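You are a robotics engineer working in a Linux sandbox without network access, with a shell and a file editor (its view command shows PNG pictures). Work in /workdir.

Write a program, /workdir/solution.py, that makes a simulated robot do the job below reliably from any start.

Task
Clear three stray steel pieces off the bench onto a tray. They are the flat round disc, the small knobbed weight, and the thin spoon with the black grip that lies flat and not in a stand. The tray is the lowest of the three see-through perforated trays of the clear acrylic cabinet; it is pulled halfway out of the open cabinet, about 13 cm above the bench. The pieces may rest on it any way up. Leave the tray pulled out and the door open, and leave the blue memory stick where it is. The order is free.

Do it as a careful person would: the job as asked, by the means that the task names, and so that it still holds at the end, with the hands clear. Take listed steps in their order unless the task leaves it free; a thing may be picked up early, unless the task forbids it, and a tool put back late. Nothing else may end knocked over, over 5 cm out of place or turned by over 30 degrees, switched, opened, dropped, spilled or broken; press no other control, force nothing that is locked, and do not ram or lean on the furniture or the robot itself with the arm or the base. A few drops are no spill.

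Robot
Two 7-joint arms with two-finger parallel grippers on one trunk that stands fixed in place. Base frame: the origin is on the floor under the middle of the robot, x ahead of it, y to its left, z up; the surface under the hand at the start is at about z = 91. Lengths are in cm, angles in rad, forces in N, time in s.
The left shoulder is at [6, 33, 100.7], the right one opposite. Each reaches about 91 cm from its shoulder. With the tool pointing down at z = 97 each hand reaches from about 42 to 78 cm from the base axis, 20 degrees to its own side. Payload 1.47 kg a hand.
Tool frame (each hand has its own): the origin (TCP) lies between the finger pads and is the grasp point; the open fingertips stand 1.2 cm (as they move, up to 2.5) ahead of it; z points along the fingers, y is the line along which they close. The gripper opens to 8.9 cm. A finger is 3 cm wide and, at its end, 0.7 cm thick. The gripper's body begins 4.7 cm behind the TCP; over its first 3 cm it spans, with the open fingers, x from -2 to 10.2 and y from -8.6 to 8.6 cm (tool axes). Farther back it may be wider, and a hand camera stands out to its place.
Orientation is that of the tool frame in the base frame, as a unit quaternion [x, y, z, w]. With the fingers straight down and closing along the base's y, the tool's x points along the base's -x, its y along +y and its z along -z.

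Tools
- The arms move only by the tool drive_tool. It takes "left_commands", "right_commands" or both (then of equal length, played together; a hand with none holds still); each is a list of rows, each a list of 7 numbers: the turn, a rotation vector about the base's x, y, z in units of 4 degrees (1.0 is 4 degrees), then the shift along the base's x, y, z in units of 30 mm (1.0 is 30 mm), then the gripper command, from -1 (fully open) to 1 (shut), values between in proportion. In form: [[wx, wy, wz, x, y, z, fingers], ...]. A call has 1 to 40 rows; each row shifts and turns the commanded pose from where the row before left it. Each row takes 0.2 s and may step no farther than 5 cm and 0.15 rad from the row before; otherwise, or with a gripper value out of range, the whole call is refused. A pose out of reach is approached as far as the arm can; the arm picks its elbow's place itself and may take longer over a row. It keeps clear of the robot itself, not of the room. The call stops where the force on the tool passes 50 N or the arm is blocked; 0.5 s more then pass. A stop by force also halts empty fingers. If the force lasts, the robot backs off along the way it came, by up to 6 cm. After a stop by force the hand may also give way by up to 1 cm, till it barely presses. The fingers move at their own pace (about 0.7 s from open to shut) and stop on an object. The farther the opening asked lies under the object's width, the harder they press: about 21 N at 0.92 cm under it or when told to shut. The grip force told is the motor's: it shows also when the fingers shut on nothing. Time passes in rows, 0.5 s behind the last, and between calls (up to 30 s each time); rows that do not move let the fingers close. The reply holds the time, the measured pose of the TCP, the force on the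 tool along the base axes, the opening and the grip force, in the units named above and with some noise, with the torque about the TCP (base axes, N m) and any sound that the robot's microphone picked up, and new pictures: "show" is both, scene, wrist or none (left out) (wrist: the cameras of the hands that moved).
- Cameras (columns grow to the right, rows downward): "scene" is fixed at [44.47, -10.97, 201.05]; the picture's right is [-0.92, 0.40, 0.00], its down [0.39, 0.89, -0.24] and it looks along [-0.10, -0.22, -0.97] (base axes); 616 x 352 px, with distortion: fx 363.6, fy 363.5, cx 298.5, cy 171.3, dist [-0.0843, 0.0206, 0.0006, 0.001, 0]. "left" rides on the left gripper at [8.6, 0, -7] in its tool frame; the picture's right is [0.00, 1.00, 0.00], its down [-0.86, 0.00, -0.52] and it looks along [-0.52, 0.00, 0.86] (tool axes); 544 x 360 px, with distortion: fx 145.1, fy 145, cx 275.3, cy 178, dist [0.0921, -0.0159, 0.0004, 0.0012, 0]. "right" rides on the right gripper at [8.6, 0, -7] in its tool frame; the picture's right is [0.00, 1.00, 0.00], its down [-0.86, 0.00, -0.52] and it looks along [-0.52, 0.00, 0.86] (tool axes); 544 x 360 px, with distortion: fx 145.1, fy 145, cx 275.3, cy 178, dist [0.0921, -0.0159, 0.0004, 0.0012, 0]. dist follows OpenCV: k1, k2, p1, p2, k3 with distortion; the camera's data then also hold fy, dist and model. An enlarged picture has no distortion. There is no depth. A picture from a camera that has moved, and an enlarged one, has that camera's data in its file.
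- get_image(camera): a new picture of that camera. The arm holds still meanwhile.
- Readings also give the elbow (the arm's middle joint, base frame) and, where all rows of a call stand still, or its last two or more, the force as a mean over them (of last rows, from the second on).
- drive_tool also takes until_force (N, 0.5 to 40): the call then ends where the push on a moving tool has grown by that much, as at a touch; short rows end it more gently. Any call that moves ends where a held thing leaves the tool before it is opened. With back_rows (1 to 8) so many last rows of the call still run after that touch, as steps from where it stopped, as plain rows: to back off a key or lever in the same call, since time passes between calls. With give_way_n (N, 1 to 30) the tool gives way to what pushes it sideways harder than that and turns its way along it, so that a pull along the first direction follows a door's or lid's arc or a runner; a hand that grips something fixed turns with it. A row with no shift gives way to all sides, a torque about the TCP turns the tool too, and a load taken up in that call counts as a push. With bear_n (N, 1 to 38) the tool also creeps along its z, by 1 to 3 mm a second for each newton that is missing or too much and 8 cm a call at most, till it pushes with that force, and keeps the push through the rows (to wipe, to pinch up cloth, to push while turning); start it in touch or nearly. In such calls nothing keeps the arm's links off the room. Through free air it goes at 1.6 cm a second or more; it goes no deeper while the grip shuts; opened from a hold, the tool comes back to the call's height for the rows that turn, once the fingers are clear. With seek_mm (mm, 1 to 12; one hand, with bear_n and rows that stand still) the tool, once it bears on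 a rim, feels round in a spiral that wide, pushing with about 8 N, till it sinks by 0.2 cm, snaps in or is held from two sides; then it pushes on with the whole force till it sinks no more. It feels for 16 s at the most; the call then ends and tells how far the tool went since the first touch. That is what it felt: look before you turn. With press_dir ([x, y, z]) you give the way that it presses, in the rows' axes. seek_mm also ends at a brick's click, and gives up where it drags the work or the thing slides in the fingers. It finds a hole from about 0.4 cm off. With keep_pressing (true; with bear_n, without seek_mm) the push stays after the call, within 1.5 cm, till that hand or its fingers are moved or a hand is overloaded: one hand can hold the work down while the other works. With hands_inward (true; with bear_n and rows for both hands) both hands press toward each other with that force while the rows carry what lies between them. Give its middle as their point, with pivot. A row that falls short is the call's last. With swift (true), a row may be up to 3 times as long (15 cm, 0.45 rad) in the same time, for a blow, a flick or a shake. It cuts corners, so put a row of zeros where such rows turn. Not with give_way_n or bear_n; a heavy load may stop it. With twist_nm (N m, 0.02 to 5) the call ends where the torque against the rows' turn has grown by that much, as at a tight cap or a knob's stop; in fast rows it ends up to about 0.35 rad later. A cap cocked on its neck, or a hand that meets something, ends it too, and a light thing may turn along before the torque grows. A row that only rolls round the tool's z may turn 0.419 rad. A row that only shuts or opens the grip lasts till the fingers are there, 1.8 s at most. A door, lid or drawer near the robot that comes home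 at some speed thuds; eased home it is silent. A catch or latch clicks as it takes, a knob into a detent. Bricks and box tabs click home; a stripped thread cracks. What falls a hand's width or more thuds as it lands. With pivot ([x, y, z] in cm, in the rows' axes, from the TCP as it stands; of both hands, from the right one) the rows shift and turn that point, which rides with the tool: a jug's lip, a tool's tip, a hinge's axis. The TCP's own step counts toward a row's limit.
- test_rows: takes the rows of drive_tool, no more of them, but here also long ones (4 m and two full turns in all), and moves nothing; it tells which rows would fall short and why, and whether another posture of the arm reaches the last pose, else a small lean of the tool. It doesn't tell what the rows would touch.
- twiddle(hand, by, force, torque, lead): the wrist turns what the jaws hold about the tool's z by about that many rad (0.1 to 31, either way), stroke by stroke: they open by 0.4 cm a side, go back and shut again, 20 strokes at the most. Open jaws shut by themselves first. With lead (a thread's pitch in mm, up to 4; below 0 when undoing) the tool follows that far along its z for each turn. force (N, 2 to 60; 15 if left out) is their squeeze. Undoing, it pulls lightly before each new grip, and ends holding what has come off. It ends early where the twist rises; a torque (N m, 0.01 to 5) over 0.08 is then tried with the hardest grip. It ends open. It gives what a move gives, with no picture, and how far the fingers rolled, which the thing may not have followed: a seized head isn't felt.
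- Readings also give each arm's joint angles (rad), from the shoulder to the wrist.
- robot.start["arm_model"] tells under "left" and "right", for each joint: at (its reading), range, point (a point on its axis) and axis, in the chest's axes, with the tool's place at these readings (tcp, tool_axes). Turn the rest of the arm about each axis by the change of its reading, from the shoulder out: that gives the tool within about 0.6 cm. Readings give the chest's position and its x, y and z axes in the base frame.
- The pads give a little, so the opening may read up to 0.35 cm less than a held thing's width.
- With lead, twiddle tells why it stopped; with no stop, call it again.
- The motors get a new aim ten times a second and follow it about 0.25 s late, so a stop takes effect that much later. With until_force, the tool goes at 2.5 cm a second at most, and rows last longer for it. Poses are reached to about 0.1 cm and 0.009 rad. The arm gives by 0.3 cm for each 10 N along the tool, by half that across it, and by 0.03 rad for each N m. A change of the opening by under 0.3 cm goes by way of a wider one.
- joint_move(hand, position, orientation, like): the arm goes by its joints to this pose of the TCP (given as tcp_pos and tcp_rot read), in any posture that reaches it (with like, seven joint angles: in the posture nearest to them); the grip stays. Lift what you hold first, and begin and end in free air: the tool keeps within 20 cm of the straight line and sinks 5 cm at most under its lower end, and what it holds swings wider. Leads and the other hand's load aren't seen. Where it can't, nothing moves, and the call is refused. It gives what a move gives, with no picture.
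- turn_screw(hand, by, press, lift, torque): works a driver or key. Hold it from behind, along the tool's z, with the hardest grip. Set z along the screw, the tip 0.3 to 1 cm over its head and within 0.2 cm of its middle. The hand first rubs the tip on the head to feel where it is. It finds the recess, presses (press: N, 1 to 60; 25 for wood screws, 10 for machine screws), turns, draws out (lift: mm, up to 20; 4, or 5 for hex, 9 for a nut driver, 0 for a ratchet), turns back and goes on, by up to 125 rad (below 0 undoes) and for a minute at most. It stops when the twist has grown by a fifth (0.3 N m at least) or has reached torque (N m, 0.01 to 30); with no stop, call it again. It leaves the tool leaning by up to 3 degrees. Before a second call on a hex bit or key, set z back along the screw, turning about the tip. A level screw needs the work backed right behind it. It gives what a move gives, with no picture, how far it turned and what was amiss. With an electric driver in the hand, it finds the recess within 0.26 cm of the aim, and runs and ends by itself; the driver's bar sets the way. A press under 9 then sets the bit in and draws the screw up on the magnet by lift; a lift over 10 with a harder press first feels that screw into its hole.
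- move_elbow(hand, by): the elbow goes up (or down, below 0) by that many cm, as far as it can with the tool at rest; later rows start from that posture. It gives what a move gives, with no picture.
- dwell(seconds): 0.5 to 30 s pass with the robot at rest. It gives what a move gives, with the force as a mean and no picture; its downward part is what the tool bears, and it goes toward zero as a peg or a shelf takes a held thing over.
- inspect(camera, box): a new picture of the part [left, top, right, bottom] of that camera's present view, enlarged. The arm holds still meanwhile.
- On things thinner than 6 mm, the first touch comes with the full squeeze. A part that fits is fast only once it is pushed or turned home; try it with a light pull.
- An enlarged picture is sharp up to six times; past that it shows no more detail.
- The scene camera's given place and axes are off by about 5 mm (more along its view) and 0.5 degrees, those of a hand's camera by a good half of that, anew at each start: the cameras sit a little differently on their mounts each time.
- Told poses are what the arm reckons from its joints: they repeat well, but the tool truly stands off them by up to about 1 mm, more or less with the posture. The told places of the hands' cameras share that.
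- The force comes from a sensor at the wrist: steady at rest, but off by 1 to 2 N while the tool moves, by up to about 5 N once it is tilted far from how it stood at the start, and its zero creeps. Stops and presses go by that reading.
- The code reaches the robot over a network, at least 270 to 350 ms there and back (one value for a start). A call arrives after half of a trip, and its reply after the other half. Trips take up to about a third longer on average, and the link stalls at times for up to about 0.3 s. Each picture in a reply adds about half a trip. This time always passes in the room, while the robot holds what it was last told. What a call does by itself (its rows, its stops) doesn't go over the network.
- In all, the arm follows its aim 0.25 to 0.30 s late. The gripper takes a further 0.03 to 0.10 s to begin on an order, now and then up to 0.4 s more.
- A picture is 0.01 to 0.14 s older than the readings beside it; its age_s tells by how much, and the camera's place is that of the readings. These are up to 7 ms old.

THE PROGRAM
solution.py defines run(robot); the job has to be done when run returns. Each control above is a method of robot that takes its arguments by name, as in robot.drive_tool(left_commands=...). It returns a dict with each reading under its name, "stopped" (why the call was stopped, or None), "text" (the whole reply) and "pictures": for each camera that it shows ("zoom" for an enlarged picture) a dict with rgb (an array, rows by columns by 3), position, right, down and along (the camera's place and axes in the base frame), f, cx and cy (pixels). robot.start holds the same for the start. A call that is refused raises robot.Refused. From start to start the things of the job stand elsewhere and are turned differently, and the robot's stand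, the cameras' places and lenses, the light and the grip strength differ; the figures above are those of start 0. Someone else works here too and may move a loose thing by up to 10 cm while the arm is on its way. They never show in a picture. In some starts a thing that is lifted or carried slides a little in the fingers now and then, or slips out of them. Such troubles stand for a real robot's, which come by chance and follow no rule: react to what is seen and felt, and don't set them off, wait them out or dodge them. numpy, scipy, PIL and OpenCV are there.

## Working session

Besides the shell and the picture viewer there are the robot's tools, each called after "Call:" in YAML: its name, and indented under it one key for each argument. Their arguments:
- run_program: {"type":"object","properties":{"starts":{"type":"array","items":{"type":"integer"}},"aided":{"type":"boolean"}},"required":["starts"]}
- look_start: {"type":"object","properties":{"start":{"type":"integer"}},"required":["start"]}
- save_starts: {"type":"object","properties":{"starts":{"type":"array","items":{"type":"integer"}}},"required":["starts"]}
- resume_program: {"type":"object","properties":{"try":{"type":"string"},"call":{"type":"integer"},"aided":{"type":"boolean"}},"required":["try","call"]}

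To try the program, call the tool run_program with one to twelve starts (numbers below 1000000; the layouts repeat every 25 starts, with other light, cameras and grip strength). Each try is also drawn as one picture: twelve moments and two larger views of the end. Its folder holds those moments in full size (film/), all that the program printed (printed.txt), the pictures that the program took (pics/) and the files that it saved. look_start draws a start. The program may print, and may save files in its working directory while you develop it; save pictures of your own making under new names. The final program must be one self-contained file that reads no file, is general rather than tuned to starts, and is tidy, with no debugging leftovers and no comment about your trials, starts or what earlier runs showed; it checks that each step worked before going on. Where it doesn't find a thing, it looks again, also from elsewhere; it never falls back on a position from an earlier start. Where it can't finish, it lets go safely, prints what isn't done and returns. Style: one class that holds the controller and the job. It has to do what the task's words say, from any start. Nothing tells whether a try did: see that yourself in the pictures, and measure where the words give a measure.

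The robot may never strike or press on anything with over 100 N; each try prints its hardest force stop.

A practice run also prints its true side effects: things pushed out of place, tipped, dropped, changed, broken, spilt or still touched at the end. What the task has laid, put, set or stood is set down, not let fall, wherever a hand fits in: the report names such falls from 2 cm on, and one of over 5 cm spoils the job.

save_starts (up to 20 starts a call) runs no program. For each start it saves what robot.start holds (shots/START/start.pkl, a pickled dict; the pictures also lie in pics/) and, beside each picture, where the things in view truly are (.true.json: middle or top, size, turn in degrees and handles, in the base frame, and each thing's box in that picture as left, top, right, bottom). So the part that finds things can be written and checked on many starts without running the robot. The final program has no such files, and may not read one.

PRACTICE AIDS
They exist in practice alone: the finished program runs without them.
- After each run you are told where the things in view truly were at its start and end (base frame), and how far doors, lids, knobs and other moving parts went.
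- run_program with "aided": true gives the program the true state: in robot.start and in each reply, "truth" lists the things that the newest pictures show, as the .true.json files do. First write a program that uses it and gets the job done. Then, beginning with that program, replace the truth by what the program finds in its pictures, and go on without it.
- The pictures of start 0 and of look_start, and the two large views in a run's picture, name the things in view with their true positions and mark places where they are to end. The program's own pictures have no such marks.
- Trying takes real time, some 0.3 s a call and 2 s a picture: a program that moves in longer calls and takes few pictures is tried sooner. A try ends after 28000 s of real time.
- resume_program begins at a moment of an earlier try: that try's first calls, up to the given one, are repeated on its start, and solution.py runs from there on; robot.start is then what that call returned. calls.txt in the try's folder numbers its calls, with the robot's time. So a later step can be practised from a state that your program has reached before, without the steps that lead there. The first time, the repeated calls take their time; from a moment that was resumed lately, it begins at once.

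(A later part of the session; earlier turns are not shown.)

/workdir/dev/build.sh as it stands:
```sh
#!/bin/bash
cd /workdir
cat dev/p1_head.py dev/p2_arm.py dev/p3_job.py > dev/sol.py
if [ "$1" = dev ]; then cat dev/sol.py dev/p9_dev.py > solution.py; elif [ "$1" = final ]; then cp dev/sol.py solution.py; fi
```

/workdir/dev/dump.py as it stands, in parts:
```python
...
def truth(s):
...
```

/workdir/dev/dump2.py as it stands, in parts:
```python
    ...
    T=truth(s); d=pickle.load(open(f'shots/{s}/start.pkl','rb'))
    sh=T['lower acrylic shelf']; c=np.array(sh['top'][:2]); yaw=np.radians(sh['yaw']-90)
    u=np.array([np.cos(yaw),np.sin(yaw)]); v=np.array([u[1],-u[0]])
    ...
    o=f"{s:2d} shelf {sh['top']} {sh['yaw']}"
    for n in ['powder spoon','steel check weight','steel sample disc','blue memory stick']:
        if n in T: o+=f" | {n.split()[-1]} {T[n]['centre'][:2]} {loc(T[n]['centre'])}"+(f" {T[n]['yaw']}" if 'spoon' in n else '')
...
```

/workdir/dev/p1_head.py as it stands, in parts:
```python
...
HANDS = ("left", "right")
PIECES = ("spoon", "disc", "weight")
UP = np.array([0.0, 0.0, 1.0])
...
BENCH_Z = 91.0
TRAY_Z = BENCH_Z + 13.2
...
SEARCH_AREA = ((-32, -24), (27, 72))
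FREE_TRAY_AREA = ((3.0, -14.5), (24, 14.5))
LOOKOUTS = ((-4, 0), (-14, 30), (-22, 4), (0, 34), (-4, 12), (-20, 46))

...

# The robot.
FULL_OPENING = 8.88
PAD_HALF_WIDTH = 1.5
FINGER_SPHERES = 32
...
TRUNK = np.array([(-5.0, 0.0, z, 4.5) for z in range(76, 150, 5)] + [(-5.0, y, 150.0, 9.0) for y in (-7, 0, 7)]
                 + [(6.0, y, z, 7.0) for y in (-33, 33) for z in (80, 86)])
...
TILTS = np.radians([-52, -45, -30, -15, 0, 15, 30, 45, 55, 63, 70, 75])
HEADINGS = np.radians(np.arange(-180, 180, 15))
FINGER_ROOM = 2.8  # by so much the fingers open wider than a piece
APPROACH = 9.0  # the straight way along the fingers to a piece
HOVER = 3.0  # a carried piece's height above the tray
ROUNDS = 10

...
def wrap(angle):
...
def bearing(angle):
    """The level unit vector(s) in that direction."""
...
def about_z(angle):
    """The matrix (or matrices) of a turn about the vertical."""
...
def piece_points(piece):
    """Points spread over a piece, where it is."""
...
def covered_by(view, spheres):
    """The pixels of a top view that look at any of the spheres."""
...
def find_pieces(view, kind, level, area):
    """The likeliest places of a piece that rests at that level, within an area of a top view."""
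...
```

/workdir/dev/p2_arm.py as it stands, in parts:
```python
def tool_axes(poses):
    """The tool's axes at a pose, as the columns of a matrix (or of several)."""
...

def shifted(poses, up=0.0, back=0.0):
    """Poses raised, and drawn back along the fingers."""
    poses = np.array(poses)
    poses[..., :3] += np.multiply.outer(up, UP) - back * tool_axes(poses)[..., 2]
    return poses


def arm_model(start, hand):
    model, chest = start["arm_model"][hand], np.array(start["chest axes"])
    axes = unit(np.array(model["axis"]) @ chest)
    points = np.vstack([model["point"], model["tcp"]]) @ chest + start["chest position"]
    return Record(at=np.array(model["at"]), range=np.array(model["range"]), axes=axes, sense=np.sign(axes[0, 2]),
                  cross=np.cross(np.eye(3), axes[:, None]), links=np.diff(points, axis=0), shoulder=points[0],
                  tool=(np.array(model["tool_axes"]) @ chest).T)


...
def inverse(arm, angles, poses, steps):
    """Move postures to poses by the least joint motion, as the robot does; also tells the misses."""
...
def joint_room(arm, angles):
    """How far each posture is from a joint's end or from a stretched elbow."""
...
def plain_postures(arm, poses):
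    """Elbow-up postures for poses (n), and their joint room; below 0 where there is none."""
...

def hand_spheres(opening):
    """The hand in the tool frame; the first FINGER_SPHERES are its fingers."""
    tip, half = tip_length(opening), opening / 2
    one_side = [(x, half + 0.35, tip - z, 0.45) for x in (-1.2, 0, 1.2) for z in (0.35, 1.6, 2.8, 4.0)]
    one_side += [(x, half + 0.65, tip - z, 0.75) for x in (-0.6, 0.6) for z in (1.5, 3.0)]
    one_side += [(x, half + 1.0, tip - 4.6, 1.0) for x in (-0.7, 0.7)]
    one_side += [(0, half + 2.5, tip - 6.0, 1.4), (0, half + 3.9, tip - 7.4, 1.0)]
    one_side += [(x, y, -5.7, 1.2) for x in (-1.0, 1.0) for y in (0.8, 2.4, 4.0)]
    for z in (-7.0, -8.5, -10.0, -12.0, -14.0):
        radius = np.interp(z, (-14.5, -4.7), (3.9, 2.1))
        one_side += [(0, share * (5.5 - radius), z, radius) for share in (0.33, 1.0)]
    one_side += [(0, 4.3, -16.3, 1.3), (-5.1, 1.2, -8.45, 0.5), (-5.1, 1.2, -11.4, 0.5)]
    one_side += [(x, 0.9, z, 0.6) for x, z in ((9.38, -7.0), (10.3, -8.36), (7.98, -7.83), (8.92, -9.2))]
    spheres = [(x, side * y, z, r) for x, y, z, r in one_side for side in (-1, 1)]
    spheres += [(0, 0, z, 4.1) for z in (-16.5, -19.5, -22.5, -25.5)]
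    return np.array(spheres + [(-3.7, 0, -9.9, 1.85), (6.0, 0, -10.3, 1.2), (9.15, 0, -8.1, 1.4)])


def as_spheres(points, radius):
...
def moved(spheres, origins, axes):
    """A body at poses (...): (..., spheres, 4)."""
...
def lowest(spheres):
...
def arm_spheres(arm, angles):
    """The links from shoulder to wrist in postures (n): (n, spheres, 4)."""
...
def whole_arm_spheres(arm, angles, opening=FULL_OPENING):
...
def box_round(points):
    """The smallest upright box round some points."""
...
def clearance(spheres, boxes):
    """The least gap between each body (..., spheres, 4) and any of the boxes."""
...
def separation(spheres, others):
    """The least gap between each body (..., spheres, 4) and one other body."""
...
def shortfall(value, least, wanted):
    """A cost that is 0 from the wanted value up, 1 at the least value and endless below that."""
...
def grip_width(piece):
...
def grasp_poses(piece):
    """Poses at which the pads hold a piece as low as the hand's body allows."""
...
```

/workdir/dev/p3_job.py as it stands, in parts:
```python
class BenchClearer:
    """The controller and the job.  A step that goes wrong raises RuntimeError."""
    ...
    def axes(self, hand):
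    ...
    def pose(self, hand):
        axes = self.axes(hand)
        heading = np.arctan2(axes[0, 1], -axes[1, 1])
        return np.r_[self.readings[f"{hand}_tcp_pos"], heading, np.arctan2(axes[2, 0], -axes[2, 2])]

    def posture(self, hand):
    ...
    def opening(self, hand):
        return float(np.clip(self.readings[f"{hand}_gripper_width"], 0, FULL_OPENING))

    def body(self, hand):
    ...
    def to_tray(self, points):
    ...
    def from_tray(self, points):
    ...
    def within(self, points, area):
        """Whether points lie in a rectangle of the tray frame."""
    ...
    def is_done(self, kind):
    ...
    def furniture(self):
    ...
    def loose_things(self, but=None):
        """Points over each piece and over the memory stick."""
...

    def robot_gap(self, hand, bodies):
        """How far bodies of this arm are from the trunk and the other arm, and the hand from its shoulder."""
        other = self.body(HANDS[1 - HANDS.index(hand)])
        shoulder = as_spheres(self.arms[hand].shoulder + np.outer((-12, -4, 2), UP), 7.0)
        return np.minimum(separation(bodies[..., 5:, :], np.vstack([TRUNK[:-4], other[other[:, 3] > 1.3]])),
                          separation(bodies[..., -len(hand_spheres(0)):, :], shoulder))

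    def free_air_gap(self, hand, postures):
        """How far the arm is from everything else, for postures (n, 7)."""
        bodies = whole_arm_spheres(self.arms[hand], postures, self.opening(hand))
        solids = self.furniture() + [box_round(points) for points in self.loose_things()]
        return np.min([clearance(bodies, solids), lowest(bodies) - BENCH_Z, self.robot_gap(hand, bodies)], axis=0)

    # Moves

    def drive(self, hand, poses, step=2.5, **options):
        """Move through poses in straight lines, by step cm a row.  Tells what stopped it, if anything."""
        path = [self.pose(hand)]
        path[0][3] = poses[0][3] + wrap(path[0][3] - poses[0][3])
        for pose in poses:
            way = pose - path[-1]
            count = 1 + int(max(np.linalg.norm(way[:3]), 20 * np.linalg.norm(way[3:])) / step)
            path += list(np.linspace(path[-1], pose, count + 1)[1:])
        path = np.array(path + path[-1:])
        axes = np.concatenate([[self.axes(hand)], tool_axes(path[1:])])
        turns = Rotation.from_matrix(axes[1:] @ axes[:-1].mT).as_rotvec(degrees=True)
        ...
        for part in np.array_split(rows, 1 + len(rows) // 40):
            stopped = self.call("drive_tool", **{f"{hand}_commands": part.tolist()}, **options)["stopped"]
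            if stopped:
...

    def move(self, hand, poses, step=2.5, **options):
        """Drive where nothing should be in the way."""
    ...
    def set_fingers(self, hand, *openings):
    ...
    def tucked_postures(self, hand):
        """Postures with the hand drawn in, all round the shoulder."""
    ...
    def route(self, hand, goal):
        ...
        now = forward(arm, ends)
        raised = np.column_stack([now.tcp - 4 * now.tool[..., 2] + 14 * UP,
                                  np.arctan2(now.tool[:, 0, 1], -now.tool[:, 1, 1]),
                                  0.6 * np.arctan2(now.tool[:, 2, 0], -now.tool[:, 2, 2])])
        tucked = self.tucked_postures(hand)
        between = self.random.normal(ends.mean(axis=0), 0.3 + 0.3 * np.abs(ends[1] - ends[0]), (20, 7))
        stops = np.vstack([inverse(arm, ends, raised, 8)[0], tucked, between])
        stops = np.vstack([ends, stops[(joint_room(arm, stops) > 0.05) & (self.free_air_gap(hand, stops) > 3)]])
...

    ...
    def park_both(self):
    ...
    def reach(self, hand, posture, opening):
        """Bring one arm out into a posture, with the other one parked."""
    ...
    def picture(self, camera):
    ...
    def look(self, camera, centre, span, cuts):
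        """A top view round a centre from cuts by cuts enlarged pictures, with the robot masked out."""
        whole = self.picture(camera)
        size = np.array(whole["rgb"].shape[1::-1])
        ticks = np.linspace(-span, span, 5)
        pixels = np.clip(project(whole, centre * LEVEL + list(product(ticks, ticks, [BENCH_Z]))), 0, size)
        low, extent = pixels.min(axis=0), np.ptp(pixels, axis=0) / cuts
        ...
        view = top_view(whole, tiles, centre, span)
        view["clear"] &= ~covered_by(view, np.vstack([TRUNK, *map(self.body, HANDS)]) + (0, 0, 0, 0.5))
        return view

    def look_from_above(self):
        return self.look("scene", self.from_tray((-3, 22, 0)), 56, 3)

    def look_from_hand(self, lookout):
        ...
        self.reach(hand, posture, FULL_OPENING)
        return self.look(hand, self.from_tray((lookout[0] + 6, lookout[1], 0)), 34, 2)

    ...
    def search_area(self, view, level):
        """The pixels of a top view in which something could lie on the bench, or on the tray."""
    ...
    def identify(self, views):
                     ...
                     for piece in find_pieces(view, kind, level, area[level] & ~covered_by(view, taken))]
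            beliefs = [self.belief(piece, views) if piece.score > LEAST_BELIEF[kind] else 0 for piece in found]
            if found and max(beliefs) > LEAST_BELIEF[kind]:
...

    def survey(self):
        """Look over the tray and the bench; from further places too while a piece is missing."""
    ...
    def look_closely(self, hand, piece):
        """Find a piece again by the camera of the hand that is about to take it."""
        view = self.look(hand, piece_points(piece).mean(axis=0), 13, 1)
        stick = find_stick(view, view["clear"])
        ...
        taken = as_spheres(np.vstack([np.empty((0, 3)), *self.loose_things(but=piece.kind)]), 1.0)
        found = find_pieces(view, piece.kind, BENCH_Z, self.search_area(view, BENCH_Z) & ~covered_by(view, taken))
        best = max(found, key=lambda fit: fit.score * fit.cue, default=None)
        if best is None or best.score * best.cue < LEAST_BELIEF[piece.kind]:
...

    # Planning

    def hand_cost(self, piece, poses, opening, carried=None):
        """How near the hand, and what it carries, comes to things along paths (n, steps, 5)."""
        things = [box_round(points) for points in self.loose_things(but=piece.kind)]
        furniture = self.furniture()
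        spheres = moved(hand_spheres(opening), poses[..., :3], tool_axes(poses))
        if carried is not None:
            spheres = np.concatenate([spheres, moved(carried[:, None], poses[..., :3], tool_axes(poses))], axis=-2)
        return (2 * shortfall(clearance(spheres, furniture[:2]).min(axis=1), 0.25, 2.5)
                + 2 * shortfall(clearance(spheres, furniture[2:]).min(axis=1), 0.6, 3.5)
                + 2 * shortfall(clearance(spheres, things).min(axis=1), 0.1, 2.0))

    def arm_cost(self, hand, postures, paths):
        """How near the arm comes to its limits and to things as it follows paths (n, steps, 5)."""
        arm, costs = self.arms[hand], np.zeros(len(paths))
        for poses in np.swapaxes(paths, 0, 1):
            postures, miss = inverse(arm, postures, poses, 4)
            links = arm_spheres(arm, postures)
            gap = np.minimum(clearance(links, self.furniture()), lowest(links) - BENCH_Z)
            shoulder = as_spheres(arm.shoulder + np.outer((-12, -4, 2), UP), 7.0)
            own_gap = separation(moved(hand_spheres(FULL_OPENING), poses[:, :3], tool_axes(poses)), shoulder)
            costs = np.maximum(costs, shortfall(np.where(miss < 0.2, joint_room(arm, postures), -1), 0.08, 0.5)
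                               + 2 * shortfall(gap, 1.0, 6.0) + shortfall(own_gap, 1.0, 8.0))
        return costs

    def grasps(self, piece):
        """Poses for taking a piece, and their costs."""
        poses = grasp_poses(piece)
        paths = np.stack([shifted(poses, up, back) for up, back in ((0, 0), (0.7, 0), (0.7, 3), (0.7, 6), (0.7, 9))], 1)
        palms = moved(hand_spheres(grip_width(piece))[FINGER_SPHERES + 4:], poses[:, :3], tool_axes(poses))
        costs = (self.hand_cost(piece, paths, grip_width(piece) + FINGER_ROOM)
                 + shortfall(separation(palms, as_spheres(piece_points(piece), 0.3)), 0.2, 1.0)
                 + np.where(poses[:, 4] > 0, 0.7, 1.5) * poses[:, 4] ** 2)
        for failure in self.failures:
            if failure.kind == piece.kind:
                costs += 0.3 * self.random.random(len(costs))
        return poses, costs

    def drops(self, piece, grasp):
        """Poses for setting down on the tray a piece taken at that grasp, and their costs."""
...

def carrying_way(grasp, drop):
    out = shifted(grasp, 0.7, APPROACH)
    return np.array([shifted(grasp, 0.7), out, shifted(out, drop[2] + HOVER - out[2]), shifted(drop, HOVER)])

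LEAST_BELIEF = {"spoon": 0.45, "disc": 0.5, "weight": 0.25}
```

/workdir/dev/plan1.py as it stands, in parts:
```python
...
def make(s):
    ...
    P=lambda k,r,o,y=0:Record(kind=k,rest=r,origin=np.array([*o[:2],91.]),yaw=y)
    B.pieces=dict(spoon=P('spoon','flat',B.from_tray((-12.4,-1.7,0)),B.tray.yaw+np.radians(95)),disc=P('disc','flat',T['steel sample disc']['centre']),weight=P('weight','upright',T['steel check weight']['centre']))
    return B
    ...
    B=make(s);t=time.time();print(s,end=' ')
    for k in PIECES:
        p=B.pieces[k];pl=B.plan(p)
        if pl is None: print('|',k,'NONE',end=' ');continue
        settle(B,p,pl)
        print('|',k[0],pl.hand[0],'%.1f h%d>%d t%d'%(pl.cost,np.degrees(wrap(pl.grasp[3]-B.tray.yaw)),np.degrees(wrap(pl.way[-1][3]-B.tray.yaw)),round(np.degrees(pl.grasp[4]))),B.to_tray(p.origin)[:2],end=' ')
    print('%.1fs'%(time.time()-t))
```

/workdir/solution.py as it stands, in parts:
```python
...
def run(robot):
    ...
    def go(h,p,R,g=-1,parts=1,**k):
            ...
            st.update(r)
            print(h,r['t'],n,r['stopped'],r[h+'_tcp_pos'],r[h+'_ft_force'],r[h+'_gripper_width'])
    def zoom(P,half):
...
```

```bash
cd /workdir && python3 - <<'E'
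s=open('dev/p1_head.py').read()
s=s.replace('''FREE_TRAY_AREA = ((3.0, -14.5), (24, 14.5))
''','''FREE_TRAY_AREA = ((2.6, -14.8), (24, 14.8))
TRAY_SPOTS = list(product((5.3, 7.4, 9.5, 11.7, 13.9), np.arange(-12, 13.1, 2.5), [TRAY_Z]))
LANES = {"spoon": 12.0, "disc": 4.0, "weight": -3.5}  # side by side, away from the door
''')
s=s.replace('''
# The robot.''','''# How much of its outline must show for a piece to count as seen.
LEAST_SCORE = {"spoon": 0.45, "disc": 0.5, "weight": 0.25}

# The robot.''')
s=s.replace('''HOVER = 3.0''','''LIFT = 0.7  # the straight way up that comes before drawing back
HOVER = 3.0''')
open('dev/p1_head.py','w').write(s)
s=open('dev/p2_arm.py').read()
s=s.replace('''def shifted(''','''def pose_of(tcp, axes):
    heading, tilt = np.arctan2(axes[..., 0, 1], -axes[..., 1, 1]), np.arctan2(axes[..., 2, 0], -axes[..., 2, 2])
    return np.concatenate([tcp, np.stack([heading, tilt], -1)], -1)


def shifted(''',1)
s=s.replace('''    return Record(at=np.array(model["at"])''','''    column = as_spheres(points[0] + np.outer((-12, -4, 2), UP), 7.0)
    return Record(at=np.array(model["at"])''').replace('''@ chest).T)
''','''@ chest).T, column=column)
''')
s+='''

def carrying_way(grasp, drop):
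    """The corners of the way from a grasp to above a place: up, back, up and across."""
    out = shifted(grasp, LIFT, APPROACH)
    return np.array([shifted(grasp, LIFT), out, shifted(out, drop[2] + HOVER - out[2]), shifted(drop, HOVER)])
'''
open('dev/p2_arm.py','w').write(s)
s=open('dev/p3_job.py').read()
s=s.replace('LEAST_BELIEF','LEAST_SCORE')
s=s.replace('''        axes = self.axes(hand)
        heading = np.arctan2(axes[0, 1], -axes[1, 1])
        return np.r_[self.readings[f"{hand}_tcp_pos"], heading, np.arctan2(axes[2, 0], -axes[2, 2])]
''','''        return pose_of(self.readings[f"{hand}_tcp_pos"], self.axes(hand))
''')
a=s.index('    def robot_gap');b=s.index('    # Moves')
s=s[:a]+'''    def free_air_gap(self, hand, postures):
        """How far an arm is from the room, the things and the rest of the robot, for postures (n, 7)."""
        arm, other = self.arms[hand], self.body(OTHER[hand])
        bodies = whole_arm_spheres(arm, postures, self.opening(hand))
        solids = self.furniture() + [box_round(points) for points in self.loose_things()]
        return np.min([clearance(bodies, solids), lowest(bodies) - BENCH_Z,
                       separation(bodies, np.vstack([TRUNK, other[other[:, 3] > 1.3]])),
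                       separation(bodies[:, -len(hand_spheres(0)):], arm.column)], axis=0)

'''+s[b:]
s=s.replace('''        raised = np.column_stack([now.tcp - 4 * now.tool[..., 2] + 14 * UP,
                                  np.arctan2(now.tool[:, 0, 1], -now.tool[:, 1, 1]),
                                  0.6 * np.arctan2(now.tool[:, 2, 0], -now.tool[:, 2, 2])])
        tucked = self.tucked_postures(hand)
''','''        raised = shifted(pose_of(now.tcp, now.tool), 14, 4) * (1, 1, 1, 1, 0.6)
''').replace('raised, 8)[0], tucked, between','raised, 8)[0], self.tucked_postures(hand), between')
s=s.replace('HANDS[1 - HANDS.index(hand)]','OTHER[hand]')
s=s.replace('''        view["clear"] &= ~covered_by(view, np.vstack([TRUNK, *map(self.body, HANDS)]) + (0, 0, 0, 0.5))
''','''        robot = np.vstack([TRUNK, *map(self.body, HANDS), *(arm.column for arm in self.arms.values())])
        view["clear"] &= ~covered_by(view, robot + (0, 0, 0, 0.4))
''')
s=s[:s.index('    # Planning')]+'''    # Planning

    def hand_cost(self, piece, spheres, paths):
        """How near spheres that ride on the tool come to things along paths (n, steps, 5)."""
        things = [box_round(points) for points in self.loose_things(but=piece.kind)]
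        tray, lip, *others = self.furniture()
        spheres = moved(spheres, paths[..., :3], tool_axes(paths)).reshape(len(paths), -1, 4)
        return (2 * shortfall(clearance(spheres, [tray, lip]), 0.25, 2.5)
                + 2 * shortfall(clearance(spheres, others), 0.6, 3.0)
                + 2 * shortfall(clearance(spheres, things), 0.1, 2.0))

    def arm_cost(self, hand, postures, paths):
        """How near an arm comes to its limits and to things as it follows paths (n, steps, 5)."""
        arm, costs = self.arms[hand], np.zeros(len(paths))
        solids = self.furniture() + [box_round(points) for points in self.loose_things()]
        for poses in np.swapaxes(paths, 0, 1):
            postures, miss = inverse(arm, postures, poses, 4)
            links = arm_spheres(arm, postures)
            tool = moved(hand_spheres(FULL_OPENING), poses[:, :3], tool_axes(poses))
            costs = np.maximum(costs, shortfall(np.where(miss < 0.2, joint_room(arm, postures), -1), 0.08, 0.5)
                               + 2 * shortfall(clearance(links, solids), 1.0, 6.0)
                               + shortfall(lowest(links) - BENCH_Z, 0.5, 3.0)
                               + shortfall(separation(tool, arm.column), 1.0, 8.0))
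        return costs

    def grasps(self, piece, ready):
        """For each hand and tilt the best ways to take a piece; a hand that is ready should stay."""
        poses, width = grasp_poses(piece), grip_width(piece)
        paths = np.stack([shifted(poses, LIFT, back) for back in np.linspace(APPROACH, 0, 5)] + [poses], 1)
        palms = moved(hand_spheres(width)[FINGER_SPHERES + 4:], poses[:, :3], tool_axes(poses))
        hand_costs = (self.hand_cost(piece, hand_spheres(width + FINGER_ROOM), paths)
                      + shortfall(separation(palms, as_spheres(piece_points(piece), 0.3)), 0.2, 1.0)
                      + np.where(poses[:, 4] > 0, 0.7, 1.5) * poses[:, 4] ** 2)
        if any(failure.kind == piece.kind for failure in self.failures):
            hand_costs += 0.5 * self.random.random(len(poses))
        for hand, arm in self.arms.items():
            postures, room = plain_postures(arm, paths[:, 0])
            costs = (hand_costs + shortfall(room, 0.0, 0.1) + self.arm_cost(hand, postures, paths[:, ::5])
                     + 0.05 * np.abs(postures[:, 6]))
            if ready:
                costs += np.minimum(2 * np.abs(postures - self.posture(hand)).max(axis=1) + (hand != ready), 1)
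            for tilt in TILTS:
                ranked = np.argsort(costs)
                for index in ranked[(poses[ranked, 4] == tilt) & np.isfinite(costs[ranked])][:2]:
                    yield Record(hand=hand, posture=postures[index], grasp=poses[index], cost=costs[index])

    def drops(self, piece, grasp):
        """Poses for setting down on the tray a piece taken at that grasp, and their costs."""
        poses = np.array([(*spot, self.tray.yaw + turn, grasp[4])
                          for spot in self.from_tray(TRAY_SPOTS) for turn in HEADINGS])
        turns = tool_axes(poses) @ tool_axes(grasp).T
        points = (piece_points(piece) - piece.origin) @ turns.mT + poses[:, None, :3]
        poses[:, :3] += turns @ (grasp[:3] - piece.origin)
        inside = self.within(points, FREE_TRAY_AREA).all(axis=1)
        poses, points = poses[inside], points[inside]
        depth, across, _ = np.moveaxis(self.to_tray(points), -1, 0)
        things = [box_round(thing) for thing in self.loose_things(but=piece.kind)]
        hands = moved(hand_spheres(grip_width(piece) + FINGER_ROOM), poses[:, :3], tool_axes(poses))
        return poses, (shortfall(clearance(hands, self.furniture()[3:]), 1.0, 3.5)
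                       + 2 * shortfall(clearance(hands, things), 0.6, 2.0)
                       + shortfall(clearance(as_spheres(points, 0.0), things), 1.0, 3.0)
                       + 0.3 * shortfall(depth.min(axis=1), 2, 5.5)
                       + 0.25 * np.abs(across - LANES[piece.kind]).mean(axis=1))

    def add_way(self, piece, plan):
        """Complete a plan that has a grasp with the best place on the tray and the way there."""
        arm = self.arms[plan.hand]
        poses, costs = self.drops(piece, plan.grasp)
        near = np.argsort(costs)[:300]
        poses, costs = poses[near], costs[near]
        ends, room = plain_postures(arm, poses)
        turn = arm.sense * (ends - plan.posture) @ (1, 0, 0, 0, 0, 0, -1)
        poses[:, 3] = plan.grasp[3] + turn + wrap(poses[:, 3] - plan.grasp[3] - turn)
        costs += 0.1 * np.abs(poses[:, 3] - plan.grasp[3])
        best = np.argsort(costs + shortfall(room, 0.0, 0.1) + self.arm_cost(plan.hand, ends, poses[:, None]))[:10]
        ways = np.array([carrying_way(plan.grasp, drop) for drop in poses[best]])
        paths = np.hstack([np.linspace(ways[:, k], ways[:, k + 1], count, axis=1) for k, count in enumerate((3, 9, 12))])
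        ending = np.stack([poses[best], shifted(poses[best], LIFT, APPROACH)], 1)
        carried = as_spheres((piece_points(piece) - plan.grasp[:3]) @ tool_axes(plan.grasp), 0.0)
        costs = (costs[best] + 0.5 * self.hand_cost(piece, np.vstack([hand_spheres(grip_width(piece)), carried]), paths)
                 + self.arm_cost(plan.hand, np.tile(plan.posture, (len(best), 1)), np.hstack([paths, ending])))
        plan.cost, plan.way, plan.drop = plan.cost + costs.min(), ways[costs.argmin()], poses[best[costs.argmin()]]

    def plan(self, piece, ready=None):
        """The best way to bring a piece onto the tray; its cost is endless if there is none."""
        best = Record(cost=np.inf)
        for plan in sorted(self.grasps(piece, ready), key=lambda plan: plan.cost):
            if plan.cost + 0.5 < best.cost:
                self.add_way(piece, plan)
                best = min(best, plan, key=lambda plan: plan.cost)
        return best

    # The job

    def holds(self, hand, piece):
        return self.asked_opening[hand] == 0 and abs(self.opening(hand) - grip_width(piece)) < 0.9

    def withdraw(self, hand):
        """Draw a hand back along its fingers as far as that makes room."""
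        poses = np.array([shifted(self.pose(hand), LIFT, back) for back in np.linspace(0, APPROACH, 7)])
        postures, miss = inverse(self.arms[hand], np.tile(self.posture(hand), (len(poses), 1)), poses, 6)
        gaps = np.where(miss < 0.2, self.free_air_gap(hand, postures), -np.inf)
        if gaps[0] < 5:
            self.move(hand, [poses[0], poses[gaps.argmax()]], 0.5, until_force=8)

    def set_down(self, hand, piece, pose):
        """Lower a held piece toward a pose till it is felt to rest, and let go."""
        heights = [np.inf]
        while True:
            stopped = self.drive(hand, [shifted(pose, -1.0)], 0.2, until_force=1.5 + len(heights))
            heights.append(self.pose(hand)[2] - pose[2])
            if not stopped or heights[-1] < 0.4 or heights[-2] - heights[-1] < 0.3 or not self.holds(hand, piece):
                break
        self.set_fingers(hand, grip_width(piece) + 0.5, grip_width(piece) + FINGER_ROOM)

    def approach(self, kind, plan):
        """Bring a hand before a piece, and follow it till the hand's camera bears the plan out."""
        for _ in range(4):
            hand = plan.hand
            self.reach(hand, plan.posture, grip_width(self.pieces[kind]) + FINGER_ROOM)
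            self.pieces[kind] = self.look_closely(hand, self.pieces[kind])
            plan = self.plan(self.pieces[kind], hand)
            if np.isinf(plan.cost):
                break
            if plan.hand == hand and np.abs(plan.posture - self.posture(hand)).max() < 0.15:
                return plan
        raise RuntimeError(f"no way to take the {kind}")

    def pick_up(self, piece, plan):
        width = grip_width(piece)
        self.set_fingers(plan.hand, width + FINGER_ROOM)
        self.move(plan.hand, [plan.way[1], plan.way[0]], 0.5, until_force=5)
        self.move(plan.hand, [plan.grasp], 0.2, until_force=5)
        self.set_fingers(plan.hand, width + 0.8, width - 0.3, 0.0)
        if not self.holds(plan.hand, piece):
            self.set_fingers(plan.hand, width + FINGER_ROOM)
            raise RuntimeError(f"the fingers missed the {piece.kind}")

    def carry(self, piece, plan):
        """Bring a held piece above its place; if the way is barred, put it back."""
        for leg, pose in enumerate(plan.way):
            try:
                self.move(plan.hand, [pose], **(dict(step=0.5, until_force=8) if leg < 2 else dict(step=2.0)))
            except RuntimeError:
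                if self.holds(plan.hand, piece):
                    self.drive(plan.hand, plan.way[:max(leg, 1)][::-1], 0.5, until_force=8)
                    self.set_down(plan.hand, piece, plan.grasp)
                raise
            if not self.holds(plan.hand, piece):
                raise RuntimeError(f"the {piece.kind} slipped out")

    def put_on_tray(self, kind, plan):
        plan = self.approach(kind, plan)
        piece = self.pieces[kind]
        try:
            self.pick_up(piece, plan)
            self.carry(piece, plan)
            self.set_down(plan.hand, piece, plan.drop)
            turn = plan.drop[3] - plan.grasp[3]
            piece.origin, piece.yaw = plan.drop[:3] + about_z(turn) @ (piece.origin - plan.grasp[:3]), piece.yaw + turn
        finally:
            self.withdraw(plan.hand)
        self.pieces[kind] = self.look_closely(plan.hand, piece)

    def clear_bench(self):
        """Move the pieces that were seen on the bench, the easiest first."""
        while plans := {kind: self.plan(piece) for kind, piece in self.pieces.items() if not self.is_done(kind)}:
            kind = min(plans, key=lambda kind: plans[kind].cost)
            try:
                if np.isinf(plans[kind].cost):
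                    raise RuntimeError(f"no way to take the {kind}")
                self.put_on_tray(kind, plans[kind])
            except RuntimeError:
                if not self.is_done(kind):
                    self.failures.append(self.pieces[kind])
                raise

    def run(self):
        """Look and clear in turn, until a fresh look shows all pieces on the tray."""
        for rounds_left in range(ROUNDS, -1, -1):
            try:
                self.survey()
                if all(map(self.is_done, PIECES)) or not rounds_left:
                    self.park_both()
                    break
                self.clear_bench()
            except RuntimeError as trouble:
                print(f"Looking again: {trouble}")
        left = [kind for kind in PIECES if not self.is_done(kind)]
        print(f"Not done: not seen on the tray: {', '.join(left)}." if left else "All three pieces are on the tray.")


def run(robot):
    BenchClearer(robot).run()
'''
s=s.replace('''        found = find_pieces(view, piece.kind, BENCH_Z, self.search_area(view, BENCH_Z) & ~covered_by(view, taken))
''','''        level = TRAY_Z if self.is_done(piece.kind) else BENCH_Z
        found = find_pieces(view, piece.kind, level, self.search_area(view, level) & ~covered_by(view, taken))
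''').replace('''        """Find a piece again by the camera of the hand that is about to take it."""''','''        """Find a piece again by the camera of a hand that stands before it."""''')
s=s.replace('''        whole = self.picture(camera)
        size''','''        whole = self.picture(camera)
        eye = whole["position"]
        centre = eye + (centre - eye) * (BENCH_Z - eye[2]) / (centre[2] - eye[2])
        size''').replace('self.from_tray((-3, 22, 0))','self.from_tray((-3, 22, BENCH_Z))').replace('lookout[1], 0)), 34','lookout[1], BENCH_Z)), 34')
s=s.replace('piece_points(piece).mean(axis=0), 13, 1)','box_round(piece_points(piece))[:3], 20 if self.is_done(piece.kind) else 13, 1)')
open('dev/p3_job.py','w').write(s)
s=open('dev/p1_head.py').read()
s=s.replace('''PIECES =''','''OTHER = {"left": "right", "right": "left"}
PIECES =''')
open('dev/p1_head.py','w').write(s)
s=open('dev/plan1.py').read()
s=s.replace('''    for k in PIECES:
        p=B.pieces[k];pl=B.plan(p)
        if pl is None: print('|',k,'NONE',end=' ');continue
''','''    while plans:={k:B.plan(p) for k,p in B.pieces.items() if not B.is_done(k)}:
        k=min(plans,key=lambda k:plans[k].cost);p=B.pieces[k];pl=plans[k]
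        if np.isinf(pl.cost): print('|',list(plans),'NONE',end=' ');break
''')
open('dev/plan1.py','w').write(s)
E
sed -i 's/^def hand_spheres/@cache\ndef hand_spheres/' dev/p2_arm.py
dev/build.sh; export OMP_NUM_THREADS=1 OPENBLAS_NUM_THREADS=1; python3 dev/plan1.py $(seq 0 12) > /tmp/o1 & python3 dev/plan1.py $(seq 13 24) > /tmp/o2; wait; cat /tmp/o1 /tmp/o2
```

```text
0 | d r 0.6 h78>150 t0 [7.4 5.5] | s r 1.4 h95>0 t15 [ 5.3 13. ] | w r 1.3 h-10>-30 t63 [ 9.5 -4.5] 8.5s
1 | d l 1.0 h-11>-15 t30 [5.3 5.5] | w l 1.4 h-56>-45 t63 [ 7.4 -4.5] | s l 1.5 h-84>-15 t55 [13.9 10.5] 9.2s
2 | d l 0.8 h-26>-30 t30 [7.4 5.5] | s l 1.5 h-84>-14 t55 [13.9 10.5] | w l 1.3 h4>0 t63 [ 9.5 -4.5] 8.0s
3 | w r 0.4 h124>135 t-15 [ 7.4 -4.5] | d r 0.7 h49>59 t15 [5.3 3. ] | s r 0.8 h95>0 t15 [ 5.3 13. ] 6.7s
4 | d l 1.0 h18>0 t45 [7.4 3. ] | w l 1.1 h-40>-45 t55 [ 9.5 -4.5] | s l 1.5 h-84>0 t55 [13.9 10.5] 9.6s
5 | w l 0.8 h-40>-30 t45 [ 7.4 -4.5] | d l 1.0 h-11>-15 t45 [9.5 5.5] | s l 3.6 h-84>0 t63 [13.9 13. ] 14.3s
6 | d l 1.0 h18>-15 t45 [7.4 3. ] | s l 1.5 h-84>-14 t55 [13.9 10.5] | w l 1.7 h4>0 t75 [ 5.3 -4.5] 6.5s
7 | w l 0.8 h-40>-29 t45 [ 7.4 -4.5] | d l 0.9 h4>0 t45 [9.5 5.5] | s l 3.6 h-84>0 t63 [13.9 13. ] 13.2s
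8 | d l 0.9 h18>-15 t30 [7.4 5.5] | w l 0.9 h49>-15 t45 [ 7.4 -4.5] | s l 1.6 h-84>0 t55 [13.9 10.5] 13.6s
9 | w r 0.6 h63>0 t15 [ 5.3 -4.5] | d l 1.1 h63>119 t-30 [7.4 3. ] | s l 1.5 h-84>0 t55 [13.9 10.5] 15.0s
10 | w r 0.5 h78>-29 t15 [ 5.3 -4.5] | d r 1.0 h124>135 t-30 [7.4 5.5] | s r 1.6 h95>-180 t-30 [13.9 10.5] 11.9s
11 | w r 0.4 h18>59 t0 [ 5.3 -4.5] | s r 0.9 h95>0 t15 [ 5.3 13. ] | d r 2.3 h139>135 t-45 [7.4 3. ] 11.1s
12 | w r 0.5 h49>0 t30 [ 7.4 -4.5] | d r 0.8 h63>45 t30 [7.4 5.5] | s l 1.7 h-84>-14 t55 [13.9 10.5] 17.7s
13 | w r 0.5 h-11>-15 t30 [ 7.4 -4.5] | d r 0.9 h49>29 t30 [5.3 5.5] | s l 1.9 h-84>-15 t55 [13.9 10.5] 19.2s
14 | d l 0.9 h-26>-14 t45 [9.5 3. ] | s r 1.0 h95>0 t15 [ 5.3 13. ] | w l 1.1 h4>-14 t55 [ 5.3 -4.5] 7.1s
15 | d l 1.0 h-40>-45 t45 [7.4 5.5] | w l 1.2 h-56>-60 t55 [ 5.3 -2. ] | s l 1.9 h-85>-15 t55 [13.9 10.5] 8.6s
16 | w l 0.8 h-40>-29 t45 [ 7.4 -4.5] | d l 0.9 h-11>-15 t45 [9.5 5.5] | s l 3.6 h-84>0 t63 [13.9 13. ] 11.7s
17 | w r 1.0 h78>-15 t30 [ 7.4 -4.5] | d r 1.4 h19>-59 t45 [7.4 5.5] | s r 2.7 h95>165 t-30 [13.9 10.5] 25.4s
18 | d r 0.7 h63>59 t0 [5.3 5.5] | w l 0.9 h94>105 t-30 [ 5.3 -4.5] | s l 1.5 h-84>-15 t55 [13.9 10.5] 14.5s
19 | w l 0.9 h-26>-29 t45 [ 5.3 -4.5] | d l 1.0 h4>-14 t45 [7.4 5.5] | s l 1.7 h-84>-14 t55 [13.9 10.5] 12.6s
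20 | w l 1.0 h-71>-30 t45 [ 5.3 -4.5] | d l 1.0 h-56>-45 t45 [7.4 5.5] | s l 1.7 h-84>0 t55 [13.9 10.5] 11.7s
21 | d r 1.8 h-176>150 t-30 [7.4 5.5] | w r 2.6 h-10>-30 t75 [ 5.3 -4.5] | s r 2.6 h95>164 t-30 [13.9 10.5] 12.9s
22 | w l 0.9 h-26>-30 t45 [ 5.3 -4.5] | d l 1.0 h-40>-29 t45 [7.4 5.5] | s l 1.7 h-84>0 t55 [13.9 10.5] 11.1s
23 | w r 0.5 h49>0 t30 [ 7.4 -4.5] | d r 0.9 h34>15 t30 [5.3 5.5] | s l 1.8 h-84>-15 t55 [13.9 10.5] 16.4s
24 | d r 0.8 h49>15 t30 [7.4 3. ] | w r 1.1 h-176>59 t0 [ 5.3 -4.5] | s r 1.3 h95>0 t15 [ 5.3 13. ] 8.7s
```

```bash
cd /workdir && cat > dev/p9_dev.py <<'E'


# ---- development logging (not part of the final program) ----
import pickle, time, traceback
np.set_printoptions(precision=2, suppress=True, linewidth=200)
_NAMES = {"spoon": "powder spoon", "disc": "steel sample disc", "weight": "steel check weight"}


class Logged(BenchClearer):
    def __init__(self, robot):
        self.file, self.n, self.truth, self.nv = open("log.txt", "w"), 0, {}, 0
        super().__init__(robot)
        self.note(robot.start)
        self.log("cam", self.camera_errors)

    def log(self, *a):
        print(*a, file=self.file, flush=True)

    def note(self, r):
        T = r.get("truth") or []
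        for t in (T.get("things", []) if isinstance(T, dict) else T):
            old = self.truth.get(t["name"])
            if old and "centre" in t and np.linalg.norm(np.subtract(old["centre"], t["centre"])) > 0.25:
                self.log("      ~", t["name"], old["centre"], "->", t["centre"], t.get("tilt"), t.get("yaw"))
            self.truth[t["name"]] = t

    def call(self, control, **a):
        self.n += 1
        r = super().call(control, **a)
        h = a.get("hand") or ("left" if "left_commands" in a else "right" if "right_commands" in a else None)
        if h:
            self.log("    #%d" % self.n, "t%.1f" % r["t"], control[:5], h[0], len(a.get(h + "_commands", [])), a.get("until_force", ""), self.pose(h), "F", r[h + "_ft_force"],
                     "w", r[h + "_gripper_width"], "dq%.2f" % np.abs(self.posture(h) - a["like"]).max() if "like" in a else "", r["stopped"] or "",
                     [(k, v) for k, v in r.items() if "sound" in k or "heard" in k] or "")
            with open("texts.txt", "a") as f:
                print(self.n, r["text"], file=f)
        self.note(r)
        return r

    def show(self, p):
        t = self.truth.get(_NAMES[p.kind])
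        c = box_round(piece_points(p))[:3]
        return "%s %s %s y%d s%.2f c%.2f err%s" % (p.kind, p.rest, self.to_tray(p.origin).round(1), np.degrees(wrap(p.yaw - self.tray.yaw)), p.score, p.cue, (c - t["centre"]).round(1) if t else "?")

    def look(self, camera, centre, span, cuts):
        v = super().look(camera, centre, span, cuts)
        self.nv += 1
        d = {k: v[k] for k in ("position", "right", "down", "along", "f", "cx", "cy")}
        d.update(png=cv2.imencode(".png", np.dstack([v["rgb"].clip(0, 255).round(), 255 * v["clear"]]).astype(np.uint8))[1], truth=dict(self.truth), tray=self.tray, camera=camera, cuts=cuts)
        pickle.dump(d, open("view%02d.pkl" % self.nv, "wb"))
        self.log("  view", self.nv, camera, cuts)
        return v

    def locate_tray(self):
        super().locate_tray()
        self.log("tray", self.tray)

    def refine_tray(self, a, b):
        super().refine_tray(a, b)
        t = self.truth.get("lower acrylic shelf")
        self.log("refined", "%.2f" % self.tray.score, self.scene_error, "shelf", self.to_tray(np.array(t["top"])) if t else "", "%.1f" % np.degrees(self.tray.yaw))

    def identify(self, views):
        t = time.process_time()
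        super().identify(views)
        self.log("identify %.0fs" % (time.process_time() - t), " | ".join(map(self.show, self.pieces.values())), "stick", None if self.stick is None else self.to_tray(self.stick.mean(0))[:2])

    def look_closely(self, hand, piece):
        p = super().look_closely(hand, piece)
        self.log("close", self.show(p))
        return p

    def pick_up(self, piece, plan):
        self.log("pick", piece.kind, plan.hand, "cost %.1f" % plan.cost, "h%d>%d t%d" % tuple(np.degrees([wrap(plan.grasp[3] - self.tray.yaw), wrap(plan.drop[3] - self.tray.yaw), plan.grasp[4]]).round()), plan.grasp[:3], plan.drop[:3])
        return super().pick_up(piece, plan)

    def survey(self):
        try:
            return super().survey()
        except RuntimeError as e:
            self.log("TROUBLE survey", e)
            raise

    def clear_bench(self):
        try:
            return super().clear_bench()
        except RuntimeError as e:
            self.log("TROUBLE", e)
            raise


def run(robot):
    t = time.time()
    job = Logged(robot)
    job.run()
    job.log("end real %.0f cpu %.0f sim %.0f" % (time.time() - t, time.process_time(), job.readings["t"]))
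E
sed -i 's/^ROUNDS = 10/ROUNDS = 3/' dev/p1_head.py; dev/build.sh dev; df -h /workdir | tail -1
```

```text
/dev/vda        252G  1.9G   80G   3% /
```

Call:
run_program:
  starts: [6]
  aided: true

```text
start 6: the program ran to its end; ended at 4 s after 10 calls; force stops 0; side effects: none; picture: runs/009_start6/film.png
truly, at the start (base frame, cm): powder spoon middle [58.0, -3.0, 92.4], turned 91.0 degrees; lower acrylic shelf top [87.2, -8.4, 104.2], turned -94.0 degrees; steel sample disc middle [69.6, 15.1, 91.4], turned -20.0 degrees; steel check weight middle [73.4, -2.3, 93.0], turned 173.0 degrees; acrylic cabinet door middle [65.5, -28.9, 116.3], turned to 100.0 degrees (shut 0.0, open 100.0)
truly, at the end (base frame, cm): powder spoon middle [58.0, -3.0, 92.4], turned 91.0 degrees; lower acrylic shelf top [87.2, -8.4, 104.2], turned -94.0 degrees; steel sample disc middle [69.6, 15.1, 91.4], turned -20.0 degrees; steel check weight middle [73.4, -2.3, 93.0], turned 173.0 degrees; acrylic cabinet door middle [65.5, -28.9, 116.3], turned to 100.0 degrees (shut 0.0, open 100.0)
truly, parts that move: acrylic cabinet door turns from 0 (shut) to 100 (open) degrees: 100 at the start, 100 to 100 on the way, 100 at the end
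Looking again: no room to park the right arm
Looking again: no room to park the right arm
Looking again: no room to park the right arm
Looking again: no room to park the right arm
Not done: not seen on the tray: spoon, disc, weight.
```

```bash
cd /workdir && cat runs/009_start6/log.txt; cat > /tmp/t.py <<'E'
import sys; sys.path.insert(0,'/workdir/dev')
from plan1 import *
np.set_printoptions(precision=2)
B=make(6);arm=B.arms['right']
poses = np.array([(*(arm.shoulder + 27 * bearing(azimuth) + rise * UP), azimuth, 0.0) for azimuth in np.radians(np.arange(-125, 126, 50)) for rise in (14, 30)])
q,room=plain_postures(arm,poses);print(q[:4],room,B.free_air_gap('right',q))
b=whole_arm_spheres(arm,q);print(lowest(b),separation(b,TRUNK))
E
python3 /tmp/t.py
```

```text
cam {'left': array([ 0.08,  0.25, -0.11]), 'right': array([-0.29,  0.08,  0.17])}
  view 1 scene 3
tray namespace(score=0.6522363834903651, origin=array([69.69, -7.85,  0.  ]), yaw=np.float64(-0.07410133089302652))
TROUBLE survey no room to park the right arm
TROUBLE survey no room to park the right arm
TROUBLE survey no room to park the right arm
TROUBLE survey no room to park the right arm
end real 18 cpu 9 sim 0
[[-2.18 -0.65  0.    2.09  0.    1.7   0.  ]
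 [-2.18 -0.34  0.    1.33  0.    2.15  0.  ]
 [-1.31 -0.65  0.    2.09  0.    1.7   0.  ]
 [-1.31 -0.34  0.    1.33  0.    2.15  0.  ]] [0.87 0.78 1.07 0.78 1.07 0.78 1.07 0.78 1.07 0.78 0.87 0.78] [-4.8  -4.8  -4.8  -4.8  -4.75 -4.75 -5.5  -2.07 -5.5  -2.28 -5.5  -7.15]
[95.2 95.2 95.2 95.2 95.2 95.2 95.2 95.2 95.2 95.2 95.2 95.2] [ 2.73  2.73  2.73  2.73  2.73  2.73  2.73  2.73  2.73  1.78 -1.64 -7.15]
```

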